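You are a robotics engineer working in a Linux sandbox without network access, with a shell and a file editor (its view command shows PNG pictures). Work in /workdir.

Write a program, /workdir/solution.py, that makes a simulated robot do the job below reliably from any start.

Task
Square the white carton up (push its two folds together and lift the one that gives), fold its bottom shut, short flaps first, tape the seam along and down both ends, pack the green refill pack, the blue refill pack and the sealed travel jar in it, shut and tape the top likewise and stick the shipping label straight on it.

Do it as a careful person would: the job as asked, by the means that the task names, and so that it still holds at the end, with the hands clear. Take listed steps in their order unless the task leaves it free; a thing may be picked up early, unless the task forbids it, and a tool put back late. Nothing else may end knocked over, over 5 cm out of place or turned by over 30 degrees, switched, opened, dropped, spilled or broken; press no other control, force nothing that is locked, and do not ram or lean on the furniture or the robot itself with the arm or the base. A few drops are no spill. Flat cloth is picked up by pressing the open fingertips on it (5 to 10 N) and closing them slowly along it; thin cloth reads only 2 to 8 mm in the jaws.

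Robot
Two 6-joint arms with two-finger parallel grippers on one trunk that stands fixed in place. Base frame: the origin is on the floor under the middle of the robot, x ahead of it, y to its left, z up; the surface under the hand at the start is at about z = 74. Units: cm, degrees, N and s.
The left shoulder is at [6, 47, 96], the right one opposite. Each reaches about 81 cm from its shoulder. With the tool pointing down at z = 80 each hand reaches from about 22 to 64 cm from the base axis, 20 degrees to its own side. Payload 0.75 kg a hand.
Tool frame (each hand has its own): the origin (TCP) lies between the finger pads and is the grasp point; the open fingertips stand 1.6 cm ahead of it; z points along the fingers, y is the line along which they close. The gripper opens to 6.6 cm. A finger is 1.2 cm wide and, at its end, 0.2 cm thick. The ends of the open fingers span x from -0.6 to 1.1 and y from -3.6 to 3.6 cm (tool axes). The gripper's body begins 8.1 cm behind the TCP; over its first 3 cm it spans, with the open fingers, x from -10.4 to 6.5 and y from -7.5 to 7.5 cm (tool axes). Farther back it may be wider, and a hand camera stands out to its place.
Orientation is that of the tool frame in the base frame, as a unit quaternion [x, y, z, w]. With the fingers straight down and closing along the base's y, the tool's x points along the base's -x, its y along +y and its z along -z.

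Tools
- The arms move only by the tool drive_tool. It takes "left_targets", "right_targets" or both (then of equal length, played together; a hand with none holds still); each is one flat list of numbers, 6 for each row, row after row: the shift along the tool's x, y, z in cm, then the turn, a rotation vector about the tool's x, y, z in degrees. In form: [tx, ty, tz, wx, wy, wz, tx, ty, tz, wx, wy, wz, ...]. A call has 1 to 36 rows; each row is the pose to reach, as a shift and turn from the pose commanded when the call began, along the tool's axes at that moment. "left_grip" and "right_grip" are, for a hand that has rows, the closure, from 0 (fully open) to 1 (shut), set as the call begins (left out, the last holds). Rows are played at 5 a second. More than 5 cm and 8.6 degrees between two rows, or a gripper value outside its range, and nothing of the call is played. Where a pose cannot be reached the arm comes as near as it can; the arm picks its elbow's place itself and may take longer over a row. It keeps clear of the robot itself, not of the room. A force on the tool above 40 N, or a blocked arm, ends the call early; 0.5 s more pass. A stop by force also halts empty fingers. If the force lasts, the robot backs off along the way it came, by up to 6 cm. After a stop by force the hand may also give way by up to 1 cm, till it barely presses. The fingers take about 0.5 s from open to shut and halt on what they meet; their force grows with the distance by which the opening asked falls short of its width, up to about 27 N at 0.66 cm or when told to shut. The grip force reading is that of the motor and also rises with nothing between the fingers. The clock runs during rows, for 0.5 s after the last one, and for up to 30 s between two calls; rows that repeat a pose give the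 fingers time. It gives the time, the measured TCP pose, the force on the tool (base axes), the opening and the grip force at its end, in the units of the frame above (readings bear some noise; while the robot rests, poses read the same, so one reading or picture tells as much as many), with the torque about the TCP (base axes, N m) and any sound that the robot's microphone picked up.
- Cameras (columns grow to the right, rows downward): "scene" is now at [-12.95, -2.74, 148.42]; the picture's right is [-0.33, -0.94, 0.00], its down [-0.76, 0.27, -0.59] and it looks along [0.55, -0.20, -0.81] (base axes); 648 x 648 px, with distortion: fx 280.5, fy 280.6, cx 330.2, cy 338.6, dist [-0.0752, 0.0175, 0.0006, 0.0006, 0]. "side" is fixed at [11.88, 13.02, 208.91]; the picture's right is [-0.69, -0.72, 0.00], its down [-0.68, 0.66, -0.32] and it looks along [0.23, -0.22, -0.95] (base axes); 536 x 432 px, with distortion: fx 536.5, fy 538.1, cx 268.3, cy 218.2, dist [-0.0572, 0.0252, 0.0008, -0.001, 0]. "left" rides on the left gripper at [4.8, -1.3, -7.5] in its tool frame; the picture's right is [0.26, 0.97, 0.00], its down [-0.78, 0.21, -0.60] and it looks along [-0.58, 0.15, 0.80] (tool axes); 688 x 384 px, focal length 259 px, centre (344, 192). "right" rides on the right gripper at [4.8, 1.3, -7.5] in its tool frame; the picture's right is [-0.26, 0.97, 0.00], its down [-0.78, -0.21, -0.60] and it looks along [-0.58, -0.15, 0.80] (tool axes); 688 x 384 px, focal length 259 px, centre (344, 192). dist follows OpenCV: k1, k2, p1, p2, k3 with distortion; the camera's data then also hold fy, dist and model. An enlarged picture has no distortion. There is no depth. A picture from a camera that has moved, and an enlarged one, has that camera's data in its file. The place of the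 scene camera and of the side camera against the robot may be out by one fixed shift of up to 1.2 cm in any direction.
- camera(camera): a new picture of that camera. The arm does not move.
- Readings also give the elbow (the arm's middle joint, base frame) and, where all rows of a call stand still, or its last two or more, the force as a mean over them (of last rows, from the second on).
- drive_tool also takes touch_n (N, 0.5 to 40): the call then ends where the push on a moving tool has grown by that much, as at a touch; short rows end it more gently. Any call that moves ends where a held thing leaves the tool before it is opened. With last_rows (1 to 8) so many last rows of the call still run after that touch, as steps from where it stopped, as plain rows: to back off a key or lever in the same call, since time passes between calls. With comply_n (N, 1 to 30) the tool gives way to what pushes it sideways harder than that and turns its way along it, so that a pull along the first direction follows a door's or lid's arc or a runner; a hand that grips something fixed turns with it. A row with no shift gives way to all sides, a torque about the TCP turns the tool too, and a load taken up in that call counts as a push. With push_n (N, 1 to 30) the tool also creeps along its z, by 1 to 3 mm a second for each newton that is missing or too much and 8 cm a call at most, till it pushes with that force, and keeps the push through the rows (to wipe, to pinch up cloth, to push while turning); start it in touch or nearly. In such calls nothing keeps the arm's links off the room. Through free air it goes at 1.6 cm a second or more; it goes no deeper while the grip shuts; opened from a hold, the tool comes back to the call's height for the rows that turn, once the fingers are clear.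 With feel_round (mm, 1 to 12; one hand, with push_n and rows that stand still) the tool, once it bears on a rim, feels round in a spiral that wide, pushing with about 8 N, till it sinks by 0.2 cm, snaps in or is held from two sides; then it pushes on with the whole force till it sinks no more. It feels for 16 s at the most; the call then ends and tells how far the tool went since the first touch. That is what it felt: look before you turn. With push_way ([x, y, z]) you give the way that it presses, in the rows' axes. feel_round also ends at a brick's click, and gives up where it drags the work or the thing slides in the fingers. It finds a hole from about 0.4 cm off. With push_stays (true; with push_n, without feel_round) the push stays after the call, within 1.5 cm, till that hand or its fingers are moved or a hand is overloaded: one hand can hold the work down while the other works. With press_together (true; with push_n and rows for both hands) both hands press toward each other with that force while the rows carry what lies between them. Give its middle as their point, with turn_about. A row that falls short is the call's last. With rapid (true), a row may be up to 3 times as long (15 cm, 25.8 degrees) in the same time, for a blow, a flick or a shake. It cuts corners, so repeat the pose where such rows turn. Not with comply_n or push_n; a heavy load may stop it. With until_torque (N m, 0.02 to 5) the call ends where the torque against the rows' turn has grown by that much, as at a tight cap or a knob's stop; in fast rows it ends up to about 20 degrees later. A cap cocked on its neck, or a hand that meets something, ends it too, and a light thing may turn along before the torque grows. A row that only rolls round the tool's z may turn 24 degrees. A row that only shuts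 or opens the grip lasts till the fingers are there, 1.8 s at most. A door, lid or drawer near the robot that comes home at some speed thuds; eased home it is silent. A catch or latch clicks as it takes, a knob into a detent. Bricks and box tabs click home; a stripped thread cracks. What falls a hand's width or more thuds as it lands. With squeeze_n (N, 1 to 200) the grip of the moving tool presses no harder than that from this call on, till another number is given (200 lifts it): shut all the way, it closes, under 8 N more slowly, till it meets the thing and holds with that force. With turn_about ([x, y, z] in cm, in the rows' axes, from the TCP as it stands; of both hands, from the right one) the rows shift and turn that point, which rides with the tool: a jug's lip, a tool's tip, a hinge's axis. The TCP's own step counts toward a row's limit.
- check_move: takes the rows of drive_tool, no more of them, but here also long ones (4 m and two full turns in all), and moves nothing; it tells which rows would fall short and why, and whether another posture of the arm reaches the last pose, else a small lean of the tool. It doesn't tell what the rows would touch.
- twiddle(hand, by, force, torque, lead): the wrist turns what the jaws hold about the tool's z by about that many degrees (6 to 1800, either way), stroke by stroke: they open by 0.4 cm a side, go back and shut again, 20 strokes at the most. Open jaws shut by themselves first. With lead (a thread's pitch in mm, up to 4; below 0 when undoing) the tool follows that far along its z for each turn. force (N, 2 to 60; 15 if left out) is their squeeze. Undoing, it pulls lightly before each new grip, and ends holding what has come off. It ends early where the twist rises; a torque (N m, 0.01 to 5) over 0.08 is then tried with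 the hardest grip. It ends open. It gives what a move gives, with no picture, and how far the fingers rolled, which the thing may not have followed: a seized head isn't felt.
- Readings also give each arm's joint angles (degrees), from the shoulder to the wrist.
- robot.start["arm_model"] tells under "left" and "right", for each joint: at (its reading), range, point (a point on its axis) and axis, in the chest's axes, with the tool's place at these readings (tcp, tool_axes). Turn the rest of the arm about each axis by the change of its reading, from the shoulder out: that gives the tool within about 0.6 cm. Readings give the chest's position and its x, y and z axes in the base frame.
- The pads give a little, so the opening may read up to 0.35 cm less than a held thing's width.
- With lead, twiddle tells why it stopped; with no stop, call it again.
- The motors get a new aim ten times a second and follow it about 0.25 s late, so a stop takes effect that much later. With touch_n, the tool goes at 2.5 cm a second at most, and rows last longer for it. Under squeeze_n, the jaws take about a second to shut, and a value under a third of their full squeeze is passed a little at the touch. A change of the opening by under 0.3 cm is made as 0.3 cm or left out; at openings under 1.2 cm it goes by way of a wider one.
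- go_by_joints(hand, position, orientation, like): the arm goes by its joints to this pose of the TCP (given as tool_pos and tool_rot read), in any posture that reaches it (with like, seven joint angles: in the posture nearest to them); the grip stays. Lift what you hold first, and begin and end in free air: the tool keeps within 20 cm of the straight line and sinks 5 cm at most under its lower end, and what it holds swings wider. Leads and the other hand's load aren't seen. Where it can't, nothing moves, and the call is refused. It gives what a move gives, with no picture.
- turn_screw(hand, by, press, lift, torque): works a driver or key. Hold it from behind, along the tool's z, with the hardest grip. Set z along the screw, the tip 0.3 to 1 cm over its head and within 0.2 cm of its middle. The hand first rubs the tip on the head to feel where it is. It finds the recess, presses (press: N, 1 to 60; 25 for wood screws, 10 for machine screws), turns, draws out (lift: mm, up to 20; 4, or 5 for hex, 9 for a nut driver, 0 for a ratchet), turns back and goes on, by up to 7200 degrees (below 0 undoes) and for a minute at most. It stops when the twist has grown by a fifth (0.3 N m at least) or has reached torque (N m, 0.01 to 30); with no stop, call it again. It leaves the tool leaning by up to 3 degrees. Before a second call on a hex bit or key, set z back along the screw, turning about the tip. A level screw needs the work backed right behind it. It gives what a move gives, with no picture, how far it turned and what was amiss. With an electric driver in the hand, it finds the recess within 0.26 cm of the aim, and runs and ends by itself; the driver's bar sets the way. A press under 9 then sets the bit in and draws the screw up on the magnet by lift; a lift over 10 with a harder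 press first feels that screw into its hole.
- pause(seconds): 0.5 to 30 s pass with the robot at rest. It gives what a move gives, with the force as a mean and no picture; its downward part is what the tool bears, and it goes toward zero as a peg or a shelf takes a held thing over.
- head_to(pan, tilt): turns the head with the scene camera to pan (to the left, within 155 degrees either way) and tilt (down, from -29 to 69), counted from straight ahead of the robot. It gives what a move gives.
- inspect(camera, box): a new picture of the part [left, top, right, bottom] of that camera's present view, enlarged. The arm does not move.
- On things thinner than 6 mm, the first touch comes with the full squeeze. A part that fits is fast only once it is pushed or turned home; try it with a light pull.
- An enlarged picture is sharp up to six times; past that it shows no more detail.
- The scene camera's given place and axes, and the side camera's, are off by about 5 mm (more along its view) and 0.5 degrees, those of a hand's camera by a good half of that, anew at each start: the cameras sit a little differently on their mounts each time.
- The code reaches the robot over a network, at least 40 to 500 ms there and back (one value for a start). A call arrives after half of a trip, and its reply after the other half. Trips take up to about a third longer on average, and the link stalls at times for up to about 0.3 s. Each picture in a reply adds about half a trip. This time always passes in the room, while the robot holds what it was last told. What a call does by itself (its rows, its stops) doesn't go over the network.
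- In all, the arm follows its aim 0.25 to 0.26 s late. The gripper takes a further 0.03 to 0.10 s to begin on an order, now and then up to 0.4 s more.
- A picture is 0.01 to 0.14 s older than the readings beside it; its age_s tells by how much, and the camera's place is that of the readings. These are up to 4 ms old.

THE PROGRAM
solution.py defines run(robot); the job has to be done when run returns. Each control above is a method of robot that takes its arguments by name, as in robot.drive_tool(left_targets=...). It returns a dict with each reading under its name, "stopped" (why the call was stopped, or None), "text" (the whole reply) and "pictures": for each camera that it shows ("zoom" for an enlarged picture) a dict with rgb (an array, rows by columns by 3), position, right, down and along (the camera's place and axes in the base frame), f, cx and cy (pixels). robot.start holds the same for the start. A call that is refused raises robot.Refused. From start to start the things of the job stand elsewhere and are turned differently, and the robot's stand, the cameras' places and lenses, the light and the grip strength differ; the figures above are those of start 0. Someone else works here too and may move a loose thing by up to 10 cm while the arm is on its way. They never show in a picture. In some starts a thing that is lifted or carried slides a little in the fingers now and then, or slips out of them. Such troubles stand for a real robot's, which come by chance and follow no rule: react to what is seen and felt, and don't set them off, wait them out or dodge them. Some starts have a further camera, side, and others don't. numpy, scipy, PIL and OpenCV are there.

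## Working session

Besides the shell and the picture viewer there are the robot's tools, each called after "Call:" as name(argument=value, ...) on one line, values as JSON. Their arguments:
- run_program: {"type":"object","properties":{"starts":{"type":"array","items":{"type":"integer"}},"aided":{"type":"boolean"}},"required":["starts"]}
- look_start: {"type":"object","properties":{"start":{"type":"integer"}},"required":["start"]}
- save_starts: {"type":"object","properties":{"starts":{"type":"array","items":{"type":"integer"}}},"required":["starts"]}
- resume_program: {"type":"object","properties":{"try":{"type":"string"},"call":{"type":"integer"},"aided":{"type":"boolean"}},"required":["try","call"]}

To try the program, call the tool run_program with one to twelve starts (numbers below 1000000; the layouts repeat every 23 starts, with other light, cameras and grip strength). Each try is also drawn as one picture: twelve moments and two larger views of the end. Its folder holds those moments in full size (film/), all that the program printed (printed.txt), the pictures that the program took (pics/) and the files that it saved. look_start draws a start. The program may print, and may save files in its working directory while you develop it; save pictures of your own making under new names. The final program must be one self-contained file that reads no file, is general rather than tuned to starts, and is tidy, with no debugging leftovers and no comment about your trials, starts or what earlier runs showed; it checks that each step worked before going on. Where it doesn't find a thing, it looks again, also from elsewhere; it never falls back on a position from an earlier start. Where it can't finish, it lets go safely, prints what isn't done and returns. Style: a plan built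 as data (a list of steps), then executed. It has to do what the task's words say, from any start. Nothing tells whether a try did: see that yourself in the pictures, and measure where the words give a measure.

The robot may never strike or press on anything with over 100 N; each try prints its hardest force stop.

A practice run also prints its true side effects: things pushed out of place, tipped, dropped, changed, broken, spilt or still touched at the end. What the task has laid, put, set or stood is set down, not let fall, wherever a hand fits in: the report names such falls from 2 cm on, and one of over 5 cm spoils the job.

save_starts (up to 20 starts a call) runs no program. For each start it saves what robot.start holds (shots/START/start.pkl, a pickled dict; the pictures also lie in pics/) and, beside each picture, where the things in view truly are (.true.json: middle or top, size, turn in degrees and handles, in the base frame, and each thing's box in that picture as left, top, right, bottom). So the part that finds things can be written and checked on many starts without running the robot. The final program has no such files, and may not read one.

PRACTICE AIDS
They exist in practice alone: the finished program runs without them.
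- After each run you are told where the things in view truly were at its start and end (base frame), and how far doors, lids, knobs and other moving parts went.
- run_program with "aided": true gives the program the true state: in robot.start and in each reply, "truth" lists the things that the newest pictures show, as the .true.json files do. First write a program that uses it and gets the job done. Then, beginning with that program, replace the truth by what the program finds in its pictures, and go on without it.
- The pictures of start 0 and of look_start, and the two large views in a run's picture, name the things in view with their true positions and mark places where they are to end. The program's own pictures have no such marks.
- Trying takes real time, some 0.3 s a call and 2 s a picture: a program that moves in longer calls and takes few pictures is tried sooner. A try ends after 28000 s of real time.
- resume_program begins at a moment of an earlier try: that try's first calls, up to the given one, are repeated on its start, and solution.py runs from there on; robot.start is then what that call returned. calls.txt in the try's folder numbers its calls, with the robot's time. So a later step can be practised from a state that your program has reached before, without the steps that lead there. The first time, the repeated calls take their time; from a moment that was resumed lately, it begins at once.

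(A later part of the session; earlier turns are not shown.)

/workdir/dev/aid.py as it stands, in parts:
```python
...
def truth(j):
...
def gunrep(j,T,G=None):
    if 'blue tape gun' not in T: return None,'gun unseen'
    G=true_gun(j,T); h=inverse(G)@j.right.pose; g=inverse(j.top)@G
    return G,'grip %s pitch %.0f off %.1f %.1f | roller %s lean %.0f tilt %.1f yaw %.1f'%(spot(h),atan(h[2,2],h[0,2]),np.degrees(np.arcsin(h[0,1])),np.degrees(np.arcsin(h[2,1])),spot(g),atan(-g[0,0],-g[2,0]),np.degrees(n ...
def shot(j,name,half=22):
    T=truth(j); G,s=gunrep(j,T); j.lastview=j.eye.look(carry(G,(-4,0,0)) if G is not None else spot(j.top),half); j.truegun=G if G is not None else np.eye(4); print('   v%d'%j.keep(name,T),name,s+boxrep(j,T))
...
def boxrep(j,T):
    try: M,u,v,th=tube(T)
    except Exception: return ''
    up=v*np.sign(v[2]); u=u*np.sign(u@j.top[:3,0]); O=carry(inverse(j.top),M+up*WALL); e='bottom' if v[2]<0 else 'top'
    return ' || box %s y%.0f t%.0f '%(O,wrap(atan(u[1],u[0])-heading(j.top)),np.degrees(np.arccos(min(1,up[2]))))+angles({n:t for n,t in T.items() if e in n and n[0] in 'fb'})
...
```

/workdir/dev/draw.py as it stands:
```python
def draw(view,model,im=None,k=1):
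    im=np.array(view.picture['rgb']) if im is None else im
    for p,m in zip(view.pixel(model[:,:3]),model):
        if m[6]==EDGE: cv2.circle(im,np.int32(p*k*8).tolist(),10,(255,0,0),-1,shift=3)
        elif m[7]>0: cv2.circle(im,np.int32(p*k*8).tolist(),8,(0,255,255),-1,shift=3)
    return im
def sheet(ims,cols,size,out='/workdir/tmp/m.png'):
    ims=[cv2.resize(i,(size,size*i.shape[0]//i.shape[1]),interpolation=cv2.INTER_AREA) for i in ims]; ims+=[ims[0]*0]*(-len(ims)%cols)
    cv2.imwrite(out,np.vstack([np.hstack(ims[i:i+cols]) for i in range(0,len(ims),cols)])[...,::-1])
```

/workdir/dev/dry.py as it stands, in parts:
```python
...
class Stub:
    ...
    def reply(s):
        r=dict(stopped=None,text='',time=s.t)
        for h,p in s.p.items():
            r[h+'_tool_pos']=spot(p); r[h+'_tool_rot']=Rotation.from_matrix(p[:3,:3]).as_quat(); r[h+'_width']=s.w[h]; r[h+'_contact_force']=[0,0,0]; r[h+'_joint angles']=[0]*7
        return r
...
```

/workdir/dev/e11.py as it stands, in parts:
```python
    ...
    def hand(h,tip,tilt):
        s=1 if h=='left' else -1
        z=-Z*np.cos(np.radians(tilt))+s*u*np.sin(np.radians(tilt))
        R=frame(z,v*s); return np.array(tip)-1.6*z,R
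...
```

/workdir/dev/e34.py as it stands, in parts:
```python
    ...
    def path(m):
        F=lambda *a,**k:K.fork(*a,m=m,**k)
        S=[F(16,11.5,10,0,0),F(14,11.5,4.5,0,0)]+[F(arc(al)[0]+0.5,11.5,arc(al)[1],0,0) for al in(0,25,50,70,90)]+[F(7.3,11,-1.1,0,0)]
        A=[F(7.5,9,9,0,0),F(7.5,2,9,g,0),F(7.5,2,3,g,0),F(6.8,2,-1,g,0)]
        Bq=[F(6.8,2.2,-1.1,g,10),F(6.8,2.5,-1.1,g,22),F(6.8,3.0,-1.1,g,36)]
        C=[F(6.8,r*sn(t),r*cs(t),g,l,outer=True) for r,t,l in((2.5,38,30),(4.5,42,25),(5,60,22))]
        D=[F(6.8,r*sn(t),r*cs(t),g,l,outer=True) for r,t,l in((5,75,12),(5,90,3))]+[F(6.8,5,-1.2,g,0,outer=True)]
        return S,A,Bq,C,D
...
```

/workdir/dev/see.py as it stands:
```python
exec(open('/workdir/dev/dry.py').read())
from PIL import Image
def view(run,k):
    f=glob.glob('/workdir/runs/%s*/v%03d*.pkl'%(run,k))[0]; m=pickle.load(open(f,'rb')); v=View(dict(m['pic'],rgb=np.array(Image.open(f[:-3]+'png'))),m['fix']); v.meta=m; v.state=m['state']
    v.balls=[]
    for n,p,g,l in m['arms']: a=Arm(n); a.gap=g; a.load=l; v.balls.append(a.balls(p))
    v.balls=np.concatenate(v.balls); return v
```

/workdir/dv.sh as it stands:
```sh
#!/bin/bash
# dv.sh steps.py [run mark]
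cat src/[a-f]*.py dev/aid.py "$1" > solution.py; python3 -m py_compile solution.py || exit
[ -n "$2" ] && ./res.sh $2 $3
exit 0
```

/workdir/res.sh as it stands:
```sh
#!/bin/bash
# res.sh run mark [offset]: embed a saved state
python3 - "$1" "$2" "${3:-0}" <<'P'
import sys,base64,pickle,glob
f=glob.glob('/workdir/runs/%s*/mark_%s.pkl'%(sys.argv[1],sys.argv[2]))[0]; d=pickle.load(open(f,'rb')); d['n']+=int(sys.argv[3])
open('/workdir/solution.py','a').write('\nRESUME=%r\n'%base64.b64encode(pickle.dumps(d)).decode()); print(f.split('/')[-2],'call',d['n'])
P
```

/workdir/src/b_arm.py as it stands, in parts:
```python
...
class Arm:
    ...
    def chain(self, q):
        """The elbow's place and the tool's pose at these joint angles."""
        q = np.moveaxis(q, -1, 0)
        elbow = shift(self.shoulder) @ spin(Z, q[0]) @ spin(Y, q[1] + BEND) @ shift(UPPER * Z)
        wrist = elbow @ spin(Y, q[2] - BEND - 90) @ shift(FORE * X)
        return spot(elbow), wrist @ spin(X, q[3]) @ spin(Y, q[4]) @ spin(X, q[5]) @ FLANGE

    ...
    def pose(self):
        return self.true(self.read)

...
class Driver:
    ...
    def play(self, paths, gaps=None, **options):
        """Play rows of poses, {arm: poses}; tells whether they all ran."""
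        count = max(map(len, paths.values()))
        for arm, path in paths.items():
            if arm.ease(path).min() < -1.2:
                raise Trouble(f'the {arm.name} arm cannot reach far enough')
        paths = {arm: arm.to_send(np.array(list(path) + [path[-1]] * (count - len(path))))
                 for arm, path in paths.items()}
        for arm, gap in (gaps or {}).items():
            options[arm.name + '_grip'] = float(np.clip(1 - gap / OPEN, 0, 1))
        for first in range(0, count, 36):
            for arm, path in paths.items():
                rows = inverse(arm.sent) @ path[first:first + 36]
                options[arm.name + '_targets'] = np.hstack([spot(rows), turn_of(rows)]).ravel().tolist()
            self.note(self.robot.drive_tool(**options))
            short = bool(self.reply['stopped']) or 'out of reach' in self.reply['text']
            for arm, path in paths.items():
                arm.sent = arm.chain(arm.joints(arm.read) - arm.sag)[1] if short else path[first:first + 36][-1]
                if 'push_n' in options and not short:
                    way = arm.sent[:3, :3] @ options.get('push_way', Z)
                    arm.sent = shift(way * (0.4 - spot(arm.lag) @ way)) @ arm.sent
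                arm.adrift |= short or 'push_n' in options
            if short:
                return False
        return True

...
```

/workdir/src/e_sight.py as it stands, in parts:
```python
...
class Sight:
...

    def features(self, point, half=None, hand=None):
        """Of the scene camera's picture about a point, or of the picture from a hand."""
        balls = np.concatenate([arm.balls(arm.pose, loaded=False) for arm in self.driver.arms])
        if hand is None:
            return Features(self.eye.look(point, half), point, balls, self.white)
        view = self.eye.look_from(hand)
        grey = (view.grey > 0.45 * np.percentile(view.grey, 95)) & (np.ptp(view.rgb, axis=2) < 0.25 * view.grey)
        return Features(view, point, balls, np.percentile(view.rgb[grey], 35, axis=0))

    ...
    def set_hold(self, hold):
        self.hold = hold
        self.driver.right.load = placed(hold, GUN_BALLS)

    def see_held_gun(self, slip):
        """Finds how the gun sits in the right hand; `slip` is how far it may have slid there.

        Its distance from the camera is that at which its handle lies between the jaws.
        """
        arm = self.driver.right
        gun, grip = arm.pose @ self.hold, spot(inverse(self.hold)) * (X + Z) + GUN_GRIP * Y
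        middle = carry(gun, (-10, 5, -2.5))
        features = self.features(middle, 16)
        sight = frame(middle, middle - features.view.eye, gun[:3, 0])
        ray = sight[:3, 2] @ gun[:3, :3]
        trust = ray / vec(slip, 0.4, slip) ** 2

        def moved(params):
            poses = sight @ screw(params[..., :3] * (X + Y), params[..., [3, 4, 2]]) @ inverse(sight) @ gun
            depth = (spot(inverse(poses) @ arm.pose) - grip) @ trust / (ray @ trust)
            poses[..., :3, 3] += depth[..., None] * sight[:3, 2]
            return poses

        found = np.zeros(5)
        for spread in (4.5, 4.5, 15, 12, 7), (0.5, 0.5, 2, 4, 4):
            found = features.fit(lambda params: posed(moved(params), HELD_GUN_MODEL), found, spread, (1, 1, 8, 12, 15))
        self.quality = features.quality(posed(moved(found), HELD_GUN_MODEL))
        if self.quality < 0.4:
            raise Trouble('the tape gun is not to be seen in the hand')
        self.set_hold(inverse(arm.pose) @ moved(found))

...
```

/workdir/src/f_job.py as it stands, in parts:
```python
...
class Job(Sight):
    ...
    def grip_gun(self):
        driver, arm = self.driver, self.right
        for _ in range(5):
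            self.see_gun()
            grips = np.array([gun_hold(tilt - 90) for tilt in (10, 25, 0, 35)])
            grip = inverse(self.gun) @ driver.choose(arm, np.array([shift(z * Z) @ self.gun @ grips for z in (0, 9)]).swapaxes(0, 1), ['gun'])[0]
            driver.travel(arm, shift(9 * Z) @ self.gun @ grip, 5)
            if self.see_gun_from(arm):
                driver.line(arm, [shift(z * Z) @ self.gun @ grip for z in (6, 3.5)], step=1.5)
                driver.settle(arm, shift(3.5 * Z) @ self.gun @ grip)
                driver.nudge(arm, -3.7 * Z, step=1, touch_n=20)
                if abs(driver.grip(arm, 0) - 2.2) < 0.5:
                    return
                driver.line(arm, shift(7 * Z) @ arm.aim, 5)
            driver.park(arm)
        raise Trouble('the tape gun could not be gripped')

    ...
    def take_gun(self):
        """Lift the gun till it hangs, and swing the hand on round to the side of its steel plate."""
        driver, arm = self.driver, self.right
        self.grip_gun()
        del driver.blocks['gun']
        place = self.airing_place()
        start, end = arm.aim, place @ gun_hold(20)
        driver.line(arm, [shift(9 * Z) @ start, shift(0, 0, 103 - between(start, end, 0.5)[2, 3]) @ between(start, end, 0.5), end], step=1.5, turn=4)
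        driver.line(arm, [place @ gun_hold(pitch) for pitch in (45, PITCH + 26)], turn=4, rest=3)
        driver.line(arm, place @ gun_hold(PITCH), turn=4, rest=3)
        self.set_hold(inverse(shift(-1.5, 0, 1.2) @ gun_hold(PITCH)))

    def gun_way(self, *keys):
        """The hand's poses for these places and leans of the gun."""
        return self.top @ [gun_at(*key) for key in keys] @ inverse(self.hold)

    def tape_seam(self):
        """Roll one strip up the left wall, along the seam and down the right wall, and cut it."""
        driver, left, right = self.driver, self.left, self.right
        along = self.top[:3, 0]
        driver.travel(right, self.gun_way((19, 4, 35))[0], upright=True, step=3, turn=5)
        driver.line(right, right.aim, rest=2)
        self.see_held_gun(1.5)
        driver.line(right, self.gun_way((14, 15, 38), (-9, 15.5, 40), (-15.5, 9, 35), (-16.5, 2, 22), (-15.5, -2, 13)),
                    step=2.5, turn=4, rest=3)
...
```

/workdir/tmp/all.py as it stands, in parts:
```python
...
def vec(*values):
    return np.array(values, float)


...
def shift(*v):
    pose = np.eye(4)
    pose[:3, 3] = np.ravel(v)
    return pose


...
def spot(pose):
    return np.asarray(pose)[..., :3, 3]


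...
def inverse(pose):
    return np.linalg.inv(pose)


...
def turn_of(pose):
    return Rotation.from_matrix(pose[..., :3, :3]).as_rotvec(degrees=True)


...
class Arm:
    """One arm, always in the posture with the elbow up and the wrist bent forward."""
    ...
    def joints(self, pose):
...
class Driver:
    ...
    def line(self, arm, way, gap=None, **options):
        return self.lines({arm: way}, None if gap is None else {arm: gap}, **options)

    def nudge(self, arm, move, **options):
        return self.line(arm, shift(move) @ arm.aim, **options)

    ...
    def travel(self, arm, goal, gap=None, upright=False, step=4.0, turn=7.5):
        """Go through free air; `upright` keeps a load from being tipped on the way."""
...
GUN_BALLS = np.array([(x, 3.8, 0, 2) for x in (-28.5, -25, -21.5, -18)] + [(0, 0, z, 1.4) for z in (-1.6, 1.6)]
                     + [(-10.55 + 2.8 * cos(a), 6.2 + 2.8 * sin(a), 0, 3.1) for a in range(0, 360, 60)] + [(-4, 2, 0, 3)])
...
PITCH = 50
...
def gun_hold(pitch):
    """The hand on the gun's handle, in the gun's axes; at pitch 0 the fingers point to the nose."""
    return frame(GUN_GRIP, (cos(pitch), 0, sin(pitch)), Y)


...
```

View /workdir/tmp/m.png

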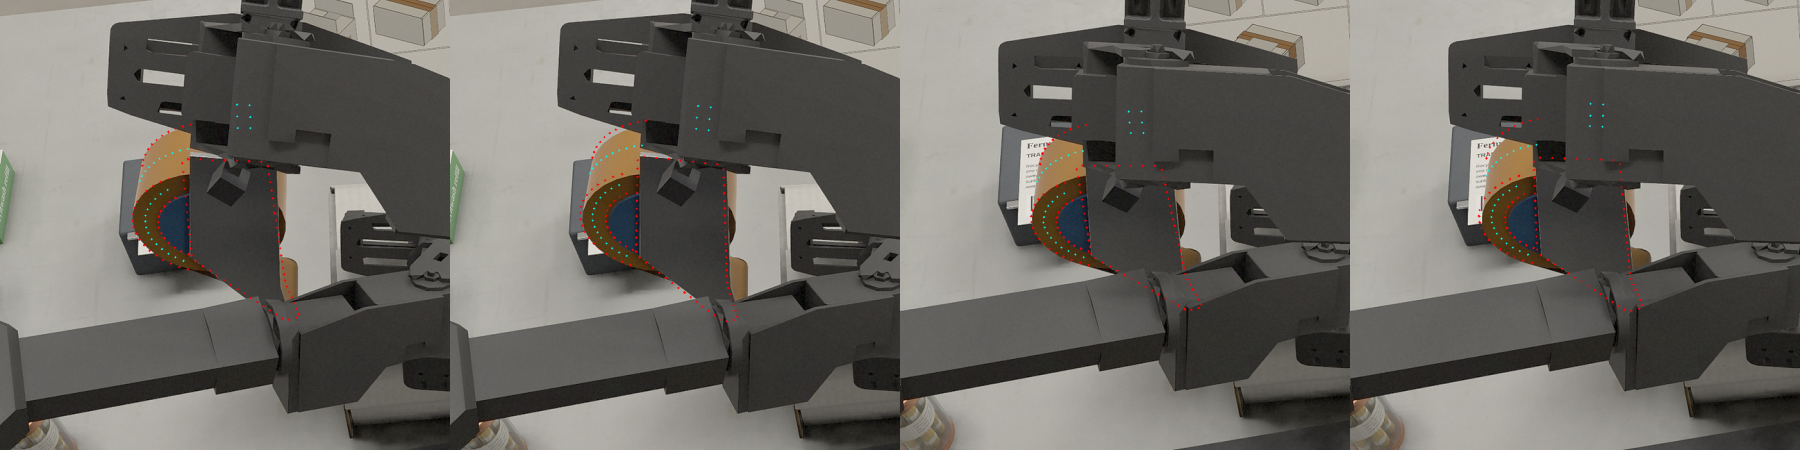

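```bash
cd /workdir && cat > tmp/g5.py <<'E'
exec(open('/workdir/dev/dry.py').read())
np.set_printoptions(precision=2)
for n in ('left','right'):
    a=Arm(n); R=[]
    for f in sorted(glob.glob('/workdir/runs/*/log.pkl')):
        E=[l for l in pickle.load(open(f,'rb')) if l[0]==n]
        if len(E)<2: continue
        qs=a.joints(np.array([l[1] for l in E])); qr=a.joints(np.array([l[2] for l in E])); ld=np.array([l[5] for l in E])[1:]
        R.append(np.c_[np.diff(qr,axis=0),(qr-qs)[1:],ld==np.len(GUN_BALLS) if 0 else ld==len(GUN_BALLS)])
    R=np.concatenate(R)
    for load in (0,1):
        S=R[R[:,12]==load]
        if len(S)<3: continue
        print(n,'load',load,len(S))
        for k in range(6):
            print('  ',k,*['%s n%d'%(np.percentile(S[m,6+k],[20,50,80]),m.sum()) if m.any() else '-' for m in (S[:,k]<-1,S[:,k]>1)])
E
python3 tmp/g5.py
```

```text
left load 0 90
   0 [-0.2  -0.09  0.29] n23 [-0.4  -0.22  0.02] n22
   1 [1.07 1.73 1.9 ] n21 [-0.    0.21  0.37] n42
   2 [0.5  0.63 0.84] n35 [-0.35 -0.02  0.09] n24
   3 [-0.37 -0.19  0.27] n16 [-0.82 -0.37 -0.02] n14
   4 [-0.02  0.22  0.33] n32 [-0.36 -0.16  0.06] n29
   5 [0.2  0.38 0.55] n26 [-0.24  0.12  0.41] n28
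right load 0 126
   0 [0.   0.09 0.23] n22 [-3.28 -0.28 -0.09] n45
   1 [0.26 1.21 1.39] n43 [0.14 0.22 0.3 ] n40
   2 [0.74 0.96 1.11] n28 [-0.35 -0.11  0.04] n26
   3 [-0.93 -0.56 -0.08] n36 [-0.51 -0.26 -0.02] n35
   4 [-0.02  0.23  0.38] n51 [-0.62 -0.28 -0.01] n45
   5 [-0.16  0.11  0.27] n33 [-0.44 -0.18  0.1 ] n64
right load 1 8
   0 - [-0.75 -0.34 -0.06] n3
   1 [0.42 0.42 0.42] n1 [0.37 0.54 1.91] n3
   2 [0.2  0.72 1.11] n3 [1.35 1.35 1.35] n1
   3 [0.49 0.62 0.73] n4 -
   4 [0.35 0.35 0.35] n1 [0.45 0.66 0.69] n3
   5 [-0.46 -0.46 -0.46] n1 [-2.44 -1.91 -1.47] n3
```

View /workdir/runs/102_start12/film.png

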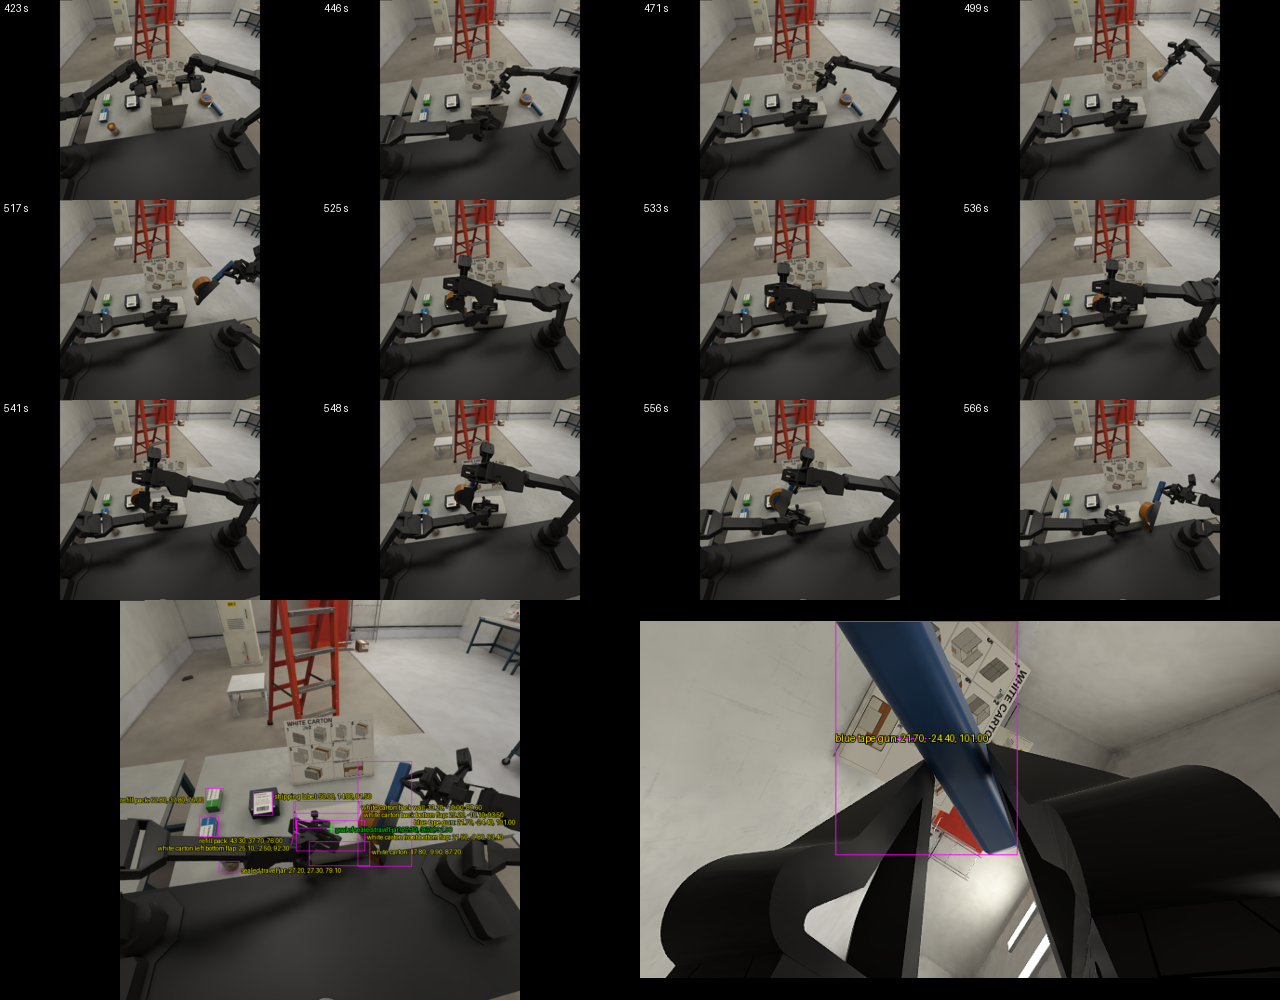

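```bash
cd /workdir && grep -l "rip" runs/*/printed.txt | tr '\n' ' '; grep -h "rip\b" runs/*/printed.txt | grep heard | sort | uniq -c | sort -rn | cut -c1-200 | head -5; ls runs/102_start12/pics | tail -8
```

```text
runs/004_start0/printed.txt runs/005_start0/printed.txt runs/069_start16/printed.txt runs/070_start16/printed.txt runs/071_start16/printed.txt runs/094_start12/printed.txt runs/101_start12/printed.txt runs/102_start12/printed.txt       8 TEXT ['heard: rip']
      1 TEXT ['heard: snap, rip']
318_zoom.json
318_zoom.png
322_scene.json
322_scene.png
323_side.json
323_side.png
324_zoom.json
324_zoom.png
```

```bash
cd /workdir && for r in 069 070 071; do echo == $r; cut -c1-190 runs/${r}_start16/printed.txt | tail -22; done
```

```text
== 069
    box [ 31.65 -14.95  87.6 ] u [-0.43 -0.9   0.  ] yaw -116 v [-0. -0. -1.] {'bbf': 90, 'btf': -2, 'bw': 88, 'fbf': 87, 'ftf': 0, 'lbf': 90, 'lw': 92, 'rbf': 90, 'rw': 92}
 roller u 34.0 w 20.4 h -10.9 lean -6 side -0 F [-6.1, 2.5, -11.0] err [-0.43  0.   -0.81] 
(4, 0, 4, 35) 47 (4, 0, -1, 35) 54 (10, 0, -1, 35) 44 (10, 0, -1, 25) 42 (13, 0, 4, 25) 32 over roller u 3.4 w 2.1 h 5.9 lean 39 side 4 F [-0.5, -3.5, -12.0] err [-0.33  0.   -0.82] 
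MARK over 353
    box [ 31.65 -14.95  87.6 ] u [-0.43 -0.9   0.  ] yaw -116 v [-0. -0. -1.] {'bbf': 90, 'btf': -2, 'bw': 88, 'fbf': 87, 'ftf': 0, 'lbf': 90, 'lw': 92, 'rbf': 90, 'rw': 92}
down roller u 4.6 w 0.2 h 1.9 lean 36 side 0 F [0.0, 6.3, 4.2] err [-0.19  0.14 -0.42] 
TEXT ['heard: rip']
down roller u 4.8 w 0.2 h 1.4 lean 38 side -0 F [0.7, 2.9, 6.9] err [-0.11 -0.03  0.1 ] 
down roller u 4.7 w 0.3 h 1.3 lean 42 side -0 F [0.2, 1.1, 10.1] err [ 0.03 -0.2   0.61] 
    box [ 31.65 -14.95  87.6 ] u [-0.43 -0.9   0.  ] yaw -116 v [-0. -0. -1.] {'bbf': 90, 'btf': -2, 'bw': 88, 'fbf': 90, 'ftf': 0, 'lbf': 90, 'lw': 92, 'rbf': 90, 'rw': 92}
pull roller u 6.3 w 0.7 h 1.3 lean 40 side 1 F [-1.6, -3.2, -4.6] err [-0.08 -0.08  0.15] 
pull roller u 9.3 w 1.4 h 1.4 lean 40 side 2 F [2.7, 3.0, 5.0] err [0.01 0.09 0.26] 
    box [ 31.65 -14.95  87.6 ] u [-0.43 -0.9   0.  ] yaw -116 v [-0. -0. -1.] {'bbf': 90, 'btf': -2, 'bw': 88, 'fbf': 87, 'ftf': 0, 'lbf': 90, 'lw': 92, 'rbf': 90, 'rw': 92}
up roller u 12.8 w 1.6 h 5.2 lean 26 side 3 F [-0.7, -3.0, -12.4] err [-0.32  0.01 -0.68] 
    box [ 31.65 -14.95  87.6 ] u [-0.43 -0.9   0.  ] yaw -116 v [-0. -0. -1.] {'bbf': 90, 'btf': -2, 'bw': 88, 'fbf': 87, 'ftf': 0, 'lbf': 90, 'lw': 92, 'rbf': 90, 'rw': 92}
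== 070
    box [ 31.65 -14.95  87.6 ] u [-0.43 -0.9   0.  ] yaw -116 v [-0. -0. -1.] {'bbf': 90, 'btf': -2, 'bw': 88, 'fbf': 87, 'ftf': 0, 'lbf': 90, 'lw': 92, 'rbf': 90, 'rw': 92}
 roller u 3.3 w 2.6 h 6.0 lean 39 tilt -5.8 yaw 0.4 (ph -3.2 e 0.1) F [1.3, -4.8, -11.7] err [-0.33 -0.01 -0.79]
 roller u 3.8 w 0.4 h 2.8 lean 35 tilt -0.1 yaw -0.9 (ph -3.0 e 0.1) F [-1.7, -4.9, -12.0] err [-0.23 -0.16 -0.77]
 roller u 3.2 w 0.5 h 2.7 lean 35 tilt -1.1 yaw 0.4 (ph -4.2 e 0.1) F [0.9, 5.2, 3.1] err [-0.   -0.   -0.43]
down roller u 3.6 w 0.1 h 1.9 lean 35 tilt 0.1 yaw -0.7 (ph -3.2 e 0.0) F [2.4, 5.4, 3.5] err [-0.03  0.01 -0.37]
down roller u 3.5 w 0.1 h 1.8 lean 36 tilt 0.0 yaw -0.3 (ph -4.0 e 0.1) F [1.6, 5.0, 5.4] err [ 0.01 -0.03 -0.18]
down roller u 3.7 w 0.2 h 1.6 lean 36 tilt -0.1 yaw -0.9 (ph -4.0 e 0.1) F [1.9, 4.2, 6.1] err [-0.04 -0.01 -0.09]
TEXT ['heard: rip']
down roller u 3.6 w 0.1 h 1.4 lean 37 tilt -0.2 yaw -0.5 (ph -4.5 e 0.3) F [2.3, 4.0, 6.1] err [-0.03 -0.01 -0.  ]
down roller u 3.7 w 0.0 h 1.3 lean 37 tilt 0.1 yaw -0.7 (ph -4.2 e 0.1) F [1.5, 3.1, 7.1] err [-0.08 -0.04  0.21]
    box [ 31.65 -14.95  87.6 ] u [-0.43 -0.9   0.  ] yaw -116 v [-0. -0. -1.] {'bbf': 90, 'btf': -2, 'bw': 88, 'fbf': 90, 'ftf': 0, 'lbf': 90, 'lw': 92, 'rbf': 90, 'rw': 92}
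pull roller u 4.3 w -0.0 h 1.4 lean 38 tilt -0.1 yaw -0.3 (ph -4.8 e 0.1) F [3.2, 5.1, 3.9] err [0.02 0.18 0.13]
pull roller u 5.2 w 0.0 h 1.4 lean 38 tilt -0.1 yaw -0.2 (ph -4.8 e 0.1) F [1.8, 4.4, 3.9] err [-0.07  0.15  0.09]
pull roller u 6.2 w -0.1 h 1.4 lean 38 tilt 1.1 yaw -2.0 (ph -2.5 e 0.0) F [2.9, 3.3, 4.6] err [-0.09  0.14  0.1 ]
pull roller u 7.1 w 0.0 h 1.4 lean 38 tilt 1.1 yaw -2.0 (ph -2.8 e 0.0) F [2.6, 4.7, 4.9] err [-0.09  0.15  0.04]
pull roller u 8.2 w 0.1 h 1.4 lean 38 tilt 1.0 yaw -1.9 (ph -2.8 e 0.0) F [3.0, 4.1, 3.4] err [-0.1   0.12  0.02]
pull roller u 9.2 w -0.0 h 1.4 lean 38 tilt 1.0 yaw -1.9 (ph -2.5 e 0.0) F [3.0, 3.5, 4.6] err [-0.11  0.17  0.02]
pull roller u 10.0 w 0.0 h 1.4 lean 39 tilt 1.1 yaw -2.0 (ph -2.5 e 0.0) F [2.2, 1.7, 4.2] err [-0.12  0.12 -0.04]
    box [ 31.65 -14.95  87.6 ] u [-0.43 -0.9   0.  ] yaw -116 v [-0. -0. -1.] {'bbf': 90, 'btf': -2, 'bw': 88, 'fbf': 90, 'ftf': 0, 'lbf': 90, 'lw': 92, 'rbf': 90, 'rw': 92}
MARK pulled 394
(13, np.float64(-0.01573746931282423), -1, 40) 28 (12, np.float64(-0.01573746931282423), -3, 45) -3 (12, np.float64(-0.01573746931282423), -5, 50) -31 (12, np.float64(-0.01573746931282423), 
== 071
    box [ 31.65 -14.95  87.6 ] u [-0.43 -0.9   0.  ] yaw -116 v [-0. -0. -1.] {'bbf': 90, 'bw': 88, 'fbf': 90, 'ftf': 0, 'lbf': 90, 'ltf': 0, 'lw': 92, 'rbf': 90}
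TEXT ['heard: snap, rip']
harder roller u 9.9 w 0.2 h 1.3 lean 42 tilt 0.9 yaw -1.4 (ph -3.8 e 0.1) F [2.8, 1.3, 7.5] err [-0.01 -0.03  0.54]
    box [ 31.65 -14.95  87.6 ] u [-0.43 -0.9   0.  ] yaw -116 v [-0. -0. -1.] {'bbf': 90, 'bw': 88, 'fbf': 90, 'ftf': 0, 'lbf': 90, 'ltf': 0, 'lw': 92, 'rbf': 90, 'rw': 92}
TEXT ['heard: rip']
back roller u 7.9 w 0.6 h 1.3 lean 43 tilt 1.1 yaw -3.2 (ph -3.0 e 0.2) F [-4.7, -5.5, -2.2] err [-0.04 -0.43  0.17]
TEXT ['heard: rip']
back roller u 6.0 w 0.6 h 1.3 lean 43 tilt 0.0 yaw -1.7 (ph -5.0 e 0.1) F [-4.3, -4.0, -1.0] err [-0.05 -0.38  0.22]
TEXT ['heard: rip']
back roller u 4.3 w 0.6 h 1.3 lean 43 tilt 0.0 yaw -1.7 (ph -5.0 e 0.1) F [-3.4, -4.7, -0.3] err [ 0.03 -0.3   0.24]
    box [ 31.65 -14.95  87.6 ] u [-0.43 -0.9   0.  ] yaw -116 v [-0. -0. -1.] {'bbf': 90, 'bw': 88, 'fbf': 90, 'ftf': 0, 'lbf': 90, 'ltf': 0, 'lw': 92, 'rbf': 90, 'rw': 92}
harder roller u 3.9 w 0.7 h 1.4 lean 46 tilt -0.9 yaw -1.4 (ph -6.0 e 0.5) F [0.3, 2.1, 9.5] err [ 0.03 -0.04  0.59]
TEXT ['heard: rip']
fwd roller u 5.8 w 0.5 h 1.2 lean 46 tilt -0.0 yaw -1.7 (ph -5.0 e 0.1) F [2.9, 3.0, 6.6] err [0.04 0.08 0.51]
TEXT ['heard: rip']
fwd roller u 7.7 w 0.5 h 1.2 lean 46 tilt -0.0 yaw -1.3 (ph -5.0 e 0.1) F [2.0, 4.1, 6.4] err [0.03 0.14 0.44]
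TEXT ['heard: rip']
fwd roller u 9.7 w 0.6 h 1.3 lean 46 tilt 0.1 yaw -2.1 (ph -4.0 e 0.2) F [1.3, 3.5, 6.2] err [-0.06  0.06  0.36]
    box [ 31.65 -14.95  87.6 ] u [-0.43 -0.9   0.  ] yaw -116 v [-0. -0. -1.] {'bbf': 90, 'bw': 88, 'fbf': 90, 'ftf': 0, 'lbf': 90, 'ltf': 0, 'lw': 92, 'rbf': 90, 'rw': 92}
up roller u 12.7 w 0.0 h 5.1 lean 31 tilt 1.1 yaw -3.1 (ph -0.8 e 0.2) F [-0.6, -2.0, -12.5] err [-0.24  0.01 -0.6 ]
    box [ 31.65 -14.95  87.6 ] u [-0.43 -0.9   0.  ] yaw -116 v [-0. -0. -1.] {'bbf': 90, 'bw': 88, 'fbf': 90, 'ftf': -1, 'lbf': 90, 'ltf': 0, 'lw': 92, 'rbf': 90, 'rw': 92}
```

```bash
cd /workdir && python3 - <<'E'
s=open('src/b_arm.py').read()
old=s[s.index("            for arm, path in paths.items():\n                arm.sent = arm.chain"):s.index("            if short:\n                return False")]
new='''            for arm, path in paths.items():
                arm.sent = arm.chain(arm.joints(arm.read) - arm.sag)[1] if short else path[first:first + 36][-1]
                if 'push_n' in options and not short:
                    way = arm.sent[:3, :3] @ options.get('push_way', Z)
                    crept = shift(way * (0.4 - spot(arm.lag) @ way))
                    arm.sent, paths[arm] = crept @ arm.sent, crept @ path
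                arm.adrift |= short or 'push_n' in options
'''
s=s.replace(old,new)
open('src/b_arm.py','w').write(s)
s=open('src/e_sight.py').read()
s=s.replace("        features = self.features(middle, 16)\n        sight","        features = self.features(middle, 16, masked=False)\n        sight")
s=s.replace('''    def features(self, point, half=None, hand=None):
        """Of the scene camera's picture about a point, or of the picture from a hand."""
        balls = np.concatenate([arm.balls(arm.pose, loaded=False) for arm in self.driver.arms])
''','''    def features(self, point, half=None, hand=None, masked=True):
        """Of the scene camera's picture about a point, or of the picture from a hand."""
        balls = np.concatenate([arm.balls(arm.pose, loaded=False) for arm in self.driver.arms])[:None if masked else 0]
''')
open('src/e_sight.py','w').write(s)
E
cat > tmp/g3.py <<'E'
exec(open('/workdir/dev/see.py').read())
j=load('101',8,Job); rng=np.random.default_rng(0)
for run,ks in (('101',(26,28,29)),('102',(26,27,28,29,30,31))):
  j.set_hold(inverse(gun_hold(PITCH+rng.uniform(-10,6)))@shift(rng.normal(size=3)*(X+Z)))
  for k in ks:
    v=view(run,k); G=v.state['truegun']; j.eye.look=lambda *a:v
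    for a,(n,p,g,l) in zip(j.driver.arms,v.meta['arms']): a.zero=0*a.zero; a.read=p; a.gap=g
    t0=time.time(); g0=j.right.pose@j.hold
    try: j.see_held_gun(1.5 if k<27 else 0.4)
    except Trouble as e: print(e)
    g=j.right.pose@j.hold; T=j.top[:3,:3]
    print(k,'start',(spot(g0)-spot(G))@T,'err',(spot(g)-spot(G))@T,turn_of(inverse(G)@g),'q %.2f t %.1f'%(j.quality,time.time()-t0),spot(inverse(j.hold)))
E
python3 tmp/g3.py
```

```text
26 start [ 1.  -0.5  1.7] err [-0.2  0.1 -0.2] [-0.6  1.1  0.7] q 0.83 t 1.1 [-24.8   3.8   1. ]
28 start [-1.5 -1.3  0.6] err [ 0.3  0.  -0.2] [-0.2 -0.3 -0.9] q 0.79 t 0.7 [-25.4   3.5   1.6]
29 start [ 0.3  0.2 -0.2] err [ 0.4 -0.3  0. ] [-1.2  0.7 -0.8] q 0.69 t 0.4 [-25.2   3.5   1.4]
26 start [ 0.2 -1.2  0.2] err [ 0.   0.2 -0.2] [0.3 0.5 0.1] q 0.86 t 0.5 [-23.5   3.7  -2.1]
27 start [ 0.   0.1 -0.1] err [ 0.2 -0.  -0.1] [-1.4  0.5 -0.4] q 0.75 t 0.5 [-23.6   3.6  -2. ]
28 start [ 0.3 -0.2 -0.3] err [-0.  -0.3 -0.5] [1.6 0.2 0.8] q 0.59 t 0.4 [-23.7   3.9  -1.8]
29 start [ 0.2 -0.  -0.3] err [-0.  -0.  -0.2] [-1.1  0.3  0.4] q 0.68 t 0.4 [-23.6   3.7  -1.9]
30 start [ 0.2  0.1 -0.3] err [ 0.2  0.1 -0.2] [-1.5  0.3 -0.5] q 0.72 t 0.4 [-23.6   3.6  -2. ]
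31 start [ 0.5 -0.1  0.2] err [ 0.3 -0.3 -0.6] [ 5.9 -1.9 -1. ] q 0.76 t 0.5 [-24.4   3.7  -1.2]
```

```bash
cd /workdir && python3 - <<'E'
s=open('src/f_job.py').read()
s=s.replace("driver.nudge(arm, -3.7 * Z, step=1, touch_n=20)","driver.nudge(arm, -2.3 * Z, step=1, touch_n=20)")
s=s.replace("shift(-1.5, 0, 1.2) @ gun_hold(PITCH)","shift(-1, 0, 0.5) @ gun_hold(PITCH)")
a=s.index("    def tape_seam(self):")
s=s[:a]+'''    def gun_miss(self, key):
        """How far the roller is from where it should be, in the carton's axes."""
        return vec(key[0], 0, key[1]) - spot(inverse(self.top) @ self.right.pose @ self.hold)

    def lead_gun(self, keys, free, **options):
        """Lead the roller through these keys, making up for the arm's lag along the `free` axes."""
        for key in keys:
            self.driver.line(self.right, shift(self.top[:3, :3] @ self.trim) @ self.gun_way(key), **{'step': 0.7, 'turn': 3, **options})
            self.trim += np.clip(self.gun_miss(key), -1.2, 1.2) * free

    def reach_wall(self):
        driver, right = self.driver, self.right
        driver.travel(right, self.gun_way((19, 4, 35))[0], upright=True, step=3, turn=5)
        driver.line(right, right.aim, rest=2)
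        self.see_held_gun(1.5)
        driver.line(right, self.gun_way((14, 15, 38), (-9, 15.5, 40), (-15.5, 9, 35), (-16.5, 2, 22), (-15.5, -2, 13)),
                    step=2.5, turn=4, rest=3)
        self.see_held_gun(0.4)
        self.trim = np.zeros(3)
        self.lead_gun([(-14.5, -7.5, 9), (-14, -7, 8), (-13.5, -6.5, 7)], X + Y + Z, step=1.5, rest=2)
'''
open('src/f_job.py','w').write(s)
E
cat > dev/s1.py <<'E'
STEPS=[('survey',),('clear_goods',),('drag_flat',),('square_up',),('stand_up',),('fold_short_flaps',),('fold_long_flaps',),('take_gun',),('reach_wall',),('wall',)]
LOUD=['wall']
def wall(j):
    j.shot('near'); print(j.trim)
    for k in ((-11,-6.5,6),(-11,-5.5,6),(-10,-5.5,4),(-10,-4.5,4),(-9,-4.5,2),(-9,-3.5,2),(-8,-3.5,0),(-8,-2.5,0),(-8,-1.5,0)):
        j.lead_gun([k],Y+Z); T=truth(j); print(k,gunrep(j,T)[1]+boxrep(j,T),j.driver.reply['right_ft_torque'])
    j.shot('end')
E
./dv.sh dev/s1.py 101 7
```

```text
101_start12 call 220
```

Call:
resume_program(try="runs/101_start12", call=220, aided=true)

```text
start 12: the program ran to its end; ended at 550 s after 57 calls; force stops 0; side effects: order box back bottom is still touched; order gun is still touched; order box front bottom is still touched; picture: runs/103_start12/film.png
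truly, at the start (base frame, cm): white carton middle [40.0, -12.5, 74.2], turned -90.0 degrees; refill pack middle [26.2, 9.2, 76.0], turned 78.0 degrees; white carton inside top [34.5, -12.5, 81.8], turned -90.0 degrees; refill pack middle [37.0, 10.0, 76.0], turned -93.0 degrees; sealed travel jar middle [27.2, 27.3, 79.1], turned 106.0 degrees; shipping label middle [50.0, 14.0, 81.5], turned -90.0 degrees; white carton left bottom flap middle [30.5, -9.0, 74.8], turned to 0.0 degrees (shut 90.0, open 0.0); white carton left wall middle [40.0, -9.0, 74.8], turned to 2.0 degrees (shut 90.0, open 0.0); white carton front bottom flap middle [30.1, -12.5, 74.2], turned to 0.0 degrees (shut 90.0, open 0.0); white carton left top flap middle [49.5, -9.0, 74.8], turned to 0.0 degrees (shut 90.0, open 0.0); white carton front top flap middle [49.9, -12.5, 74.2], turned to 0.0 degrees (shut 90.0, open 0.0); white carton back bottom flap middle [30.1, -27.5, 75.1], turned to 0.0 degrees (shut 90.0, open 0.0); white carton back wall middle [40.0, -27.5, 75.1], turned to 178.0 degrees (shut 90.0, open 0.0); white carton back top flap middle [49.9, -27.5, 75.1], turned to 0.0 degrees (shut 90.0, open 0.0); label feeder middle [52.6, 14.0, 77.7], turned -90.0 degrees
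truly, at the end (base frame, cm): white carton middle [22.5, -12.0, 87.4], turned -95.0 degrees; refill pack middle [60.8, 37.8, 76.0], turned 0.0 degrees; white carton inside top [30.1, -12.6, 93.0], turned -95.0 degrees; refill pack middle [43.3, 37.7, 76.0], turned -179.0 degrees; sealed travel jar middle [27.2, 27.3, 79.1], turned 106.0 degrees; shipping label middle [50.0, 14.0, 81.5], turned -90.0 degrees; white carton back bottom flap middle [33.9, -13.0, 93.8], turned to 88.0 degrees (shut 90.0, open 0.0); white carton left bottom flap middle [30.6, -5.2, 92.4], turned to 102.0 degrees (shut 90.0, open 0.0); white carton front bottom flap middle [26.2, -12.3, 94.0], turned to 83.3 degrees (shut 90.0, open 0.0); white carton back wall middle [37.8, -13.3, 87.6], turned to 90.6 degrees (shut 90.0, open 0.0); white carton right bottom flap middle [29.5, -20.1, 92.2], turned to 104.9 degrees (shut 90.0, open 0.0); blue tape gun middle [31.3, 3.2, 106.6], turned 85.0 degrees; white carton left wall middle [31.1, -1.5, 87.5], turned to 89.4 degrees (shut 90.0, open 0.0); white carton right wall middle [29.3, -23.8, 87.5], turned to 89.4 degrees (shut 90.0, open 0.0); white carton left top flap middle [31.2, -1.6, 78.0], turned to 1.1 degrees (shut 90.0, open 0.0); white carton front top flap middle [23.7, -12.1, 77.7], turned to 15.4 degrees (shut 90.0, open 0.0)
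truly, parts that move: white carton left bottom flap turns from 90 (shut) to 0 (open) degrees: 0 at the start, 0 to 102.2 on the way, 102 at the end; white carton left wall turns from 90 (shut) to 0 (open) degrees: 2 at the start, 2 to 89.8 on the way, 89.4 at the end; white carton front bottom flap turns from 90 (shut) to 0 (open) degrees: 0 at the start, -1.3 to 83.3 on the way, 83.3 at the end; white carton left top flap turns from 90 (shut) to 0 (open) degrees: 0 at the start, 0 to 1.2 on the way, 1.1 at the end; white carton front top flap turns from 90 (shut) to 0 (open) degrees: 0 at the start, -1.9 to 17.7 on the way, 15.4 at the end; white carton back bottom flap turns from 90 (shut) to 0 (open) degrees: 0 at the start, -1.3 to 91.2 on the way, 88 at the end; white carton back wall turns from 90 (shut) to 0 (open) degrees: 178 at the start, 90.2 to 178 on the way, 90.6 at the end; white carton back top flap turns from 90 (shut) to 0 (open) degrees: 0 at the start, -6.1 to 11.5 on the way, -4.4 at the end
5, 6) grip [-24.    3.6  -0.4] pitch 46 off 0.0 1.7 | roller [-12.1   0.1  -7.5] lean 5 tilt -0.1 yaw -2.3 || box [-0.   0.4 -0.2] y0 t1 bbf=88 fbf=83 [0.1, 0.16, -0.18]
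     [251] r tip [-13.1   0.9  18.6] err [-0.3 -0.5 -1. ] F [ 13.9  -1.3 -12.3] w 2.2 
(-11, -5.5, 6) grip [-24.    3.6  -0.3] pitch 46 off -0.3 -0.5 | roller [-11.9   0.3  -4.3] lean 6 tilt -0.0 yaw -0.4 || box [-0.   0.4 -0.2] y0 t1 bbf=88 fbf=83 [0.39, -0.27, 0.15]
     [254] r tip [-13.    0.9  17.8] err [-0.4 -0.5 -0.7] F [-10.1   0.8   2.1] w 2.2 
(-10, -5.5, 4) grip [-24.1   3.7  -0.3] pitch 46 off 1.2 0.2 | roller [-12.1   0.3  -5.1] lean 7 tilt -0.0 yaw -0.5 || box [-0.   0.4 -0.2] y0 t1 bbf=88 fbf=83 [0.3, 0.05, -0.22]
     [257] r tip [-13.    0.9  18.6] err [-0.4 -0.6 -0.6] F [ 16.1  -3.2 -12.9] w 2.2 
(-10, -4.5, 4) grip [-24.    3.7  -0.3] pitch 46 off 1.9 -0.0 | roller [-12.3   0.3  -4.3] lean 7 tilt -0.1 yaw -0.5 || box [-0.   0.4 -0.2] y0 t1 bbf=88 fbf=83 [0.63, -0.16, 0.14]
     [260] r tip [-12.8   0.9  18.5] err [-0.3 -0.6 -0.7] F [ 14.1  -2.4 -12.2] w 2.2 
(-9, -4.5, 2) grip [-24.    3.7  -0.3] pitch 46 off 2.6 1.0 | roller [-12.    0.3  -4.4] lean 7 tilt -0.0 yaw -0.7 || box [-0.   0.4 -0.2] y0 t1 bbf=88 fbf=83 [0.99, 0.03, 0.23]
     [263] r tip [-12.9   0.9  19.5] err [-0.5 -0.6 -0.7] F [ 16.2  -1.7 -15.1] w 2.2 
(-9, -3.5, 2) grip [-24.    3.7  -0.3] pitch 46 off 2.9 0.7 | roller [-12.1   0.3  -3.4] lean 7 tilt -0.0 yaw -0.7 || box [-0.   0.4 -0.2] y0 t1 bbf=88 fbf=83 [0.87, 0.07, 0.21]
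     [266] r tip [-12.7   0.9  19.5] err [-0.5 -0.7 -0.6] F [ 15.2  -2.8 -13.8] w 2.2 
(-8, -3.5, 0) grip [-24.    3.7  -0.3] pitch 46 off 4.2 0.7 | roller [-12.    0.3  -3.4] lean 7 tilt -0.0 yaw -0.7 || box [ 0.   0.4 -0.2] y0 t1 bbf=88 fbf=83 [1.04, 0.02, 0.19]
     [269] r tip [-12.8   0.9  20.4] err [-0.5 -0.9 -0.7] F [ 16.6  -2.8 -14.4] w 2.2 
(-8, -2.5, 0) grip [-24.1   3.8  -0.3] pitch 46 off 4.8 0.7 | roller [-12.1   0.4  -2.6] lean 7 tilt 0.0 yaw -0.8 || box [ 0.   0.4 -0.2] y0 t1 bbf=88 fbf=83 [1.02, 0.02, 0.19]
     [272] r tip [-12.9   1.   21.5] err [-0.6 -0.9 -0.7] F [ 17.9  -2.  -15.9] w 2.2 
(-8, -1.5, 0) grip [-24.1   3.7  -0.2] pitch 46 off 5.0 -1.7 | roller [-12.2   0.3  -1.5] lean 7 tilt -0.1 yaw 1.4 || box [ 0.   0.4 -0.2] y0 t1 bbf=88 fbf=83 [0.94, 0.02, 0.16]
   v26 end grip [-24.1   3.7  -0.2] pitch 46 off 5.0 -1.7 | roller [-12.2   0.3  -1.5] lean 7 tilt -0.1 yaw 1.4 || box [ 0.   0.4 -0.2] y0 t1 bbf=88 fbf=83
#10 wall done: call 277 t=548 cpu 1 margin 2.4
```

```bash
cd /workdir && head -16 runs/103_start12/printed.txt | cut -c1-200; grep -c heard runs/103_start12/printed.txt; grep -n "heard" dev/aid.py src/b_arm.py | cut -c1-200; ls runs/103_start12/pics | tail -7
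```

```text
   v22 hand gun (55.5 -54.8 76.9 y11) -> (56.1 -55.1 76.9 y11) q 0.85 true (55.5 -55.7 76.9 y10)
#8 take_gun done: call 232 t=505 cpu 2 margin 2.4
   v23 held q 0.84 err [ 0.2  0.2 -0.4] grip [-23.9   3.5  -0.1] pitch 46 off -0.3 0.5 | roller [19.7  1.8  3. ] lean 33 tilt 3.0 yaw 0.8
   v24 held q 0.81 err [ 0.  -0.2 -0.3] grip [-24.    3.5  -0.3] pitch 47 off -0.7 -0.0 | roller [-15.1  -0.6  -2.6] lean 12 tilt -0.9 yaw -1.0
#9 reach_wall done: call 244 t=526 cpu 2 margin 2.4
   v25 near grip [-24.    3.6  -0.3] pitch 46 off -0.3 -1.0 | roller [-13.7   0.2  -6.3] lean 6 tilt 0.0 yaw -0.6 || box [-0.   0.4 -0.2] y0 t1 bbf=88 fbf=83
[-0.4  0.6  0.8]
     [248] r tip [-13.5   0.6  15.4] err [-0.8 -0.5 -2. ] F [-24.7   2.7   2.3] w 2.2 
(-11, -6.5, 6) grip [-24.    3.6  -0.4] pitch 46 off 0.0 1.7 | roller [-12.1   0.1  -7.5] lean 5 tilt -0.1 yaw -2.3 || box [-0.   0.4 -0.2] y0 t1 bbf=88 fbf=83 [0.1, 0.16, -0.18]
     [251] r tip [-13.1   0.9  18.6] err [-0.3 -0.5 -1. ] F [ 13.9  -1.3 -12.3] w 2.2 
(-11, -5.5, 6) grip [-24.    3.6  -0.3] pitch 46 off -0.3 -0.5 | roller [-11.9   0.3  -4.3] lean 6 tilt -0.0 yaw -0.4 || box [-0.   0.4 -0.2] y0 t1 bbf=88 fbf=83 [0.39, -0.27, 0.15]
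     [254] r tip [-13.    0.9  17.8] err [-0.4 -0.5 -0.7] F [-10.1   0.8   2.1] w 2.2 
(-10, -5.5, 4) grip [-24.1   3.7  -0.3] pitch 46 off 1.2 0.2 | roller [-12.1   0.3  -5.1] lean 7 tilt -0.0 yaw -0.5 || box [-0.   0.4 -0.2] y0 t1 bbf=88 fbf=83 [0.3, 0.05, -0.22]
     [257] r tip [-13.    0.9  18.6] err [-0.4 -0.6 -0.6] F [ 16.1  -3.2 -12.9] w 2.2 
(-10, -4.5, 4) grip [-24.    3.7  -0.3] pitch 46 off 1.9 -0.0 | roller [-12.3   0.3  -4.3] lean 7 tilt -0.1 yaw -0.5 || box [-0.   0.4 -0.2] y0 t1 bbf=88 fbf=83 [0.63, -0.16, 0.14]
     [260] r tip [-12.8   0.9  18.5] err [-0.3 -0.6 -0.7] F [ 14.1  -2.4 -12.2] w 2.2 
0
dev/aid.py:13:            ex=[l for l in r.get('text','').split('\n') if 'heard' in l or 'reach' in l]
src/b_arm.py:134:        self.heard = ''
src/b_arm.py:144:        self.heard += ' '.join(line for line in reply.get('text', '').split('\n') if 'heard' in line)
322_side.png
323_scene.json
323_scene.png
324_side.json
324_side.png
325_zoom.json
325_zoom.png
```

```bash
cd /workdir && cat > dev/s1.py <<'E'
STEPS=[('survey',),('clear_goods',),('drag_flat',),('square_up',),('stand_up',),('fold_short_flaps',),('fold_long_flaps',),('take_gun',),('reach_wall',),('wall',)]
def wall(j):
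    for k in ((-11,-6.5,9),(-8,-6.5,5),(-7,-6,3),(-6,-5.5,1),(-5,-5,-1),(-4,-4.5,-3),(-4,-3.5,-3),(-4,-2,-3)):
        j.lead_gun([k],Y+Z*(k[0]>-9)); T=truth(j); print(k,gunrep(j,T)[1][5:]+boxrep(j,T),j.driver.reply['right_ft_torque'][0],j.right.gap)
    j.lead_gun([(-12,-2,9),(-16,-2,12)],Y); j.shot('end')
E
./dv.sh dev/s1.py 103 9
```

```text
103_start12 call 244
```

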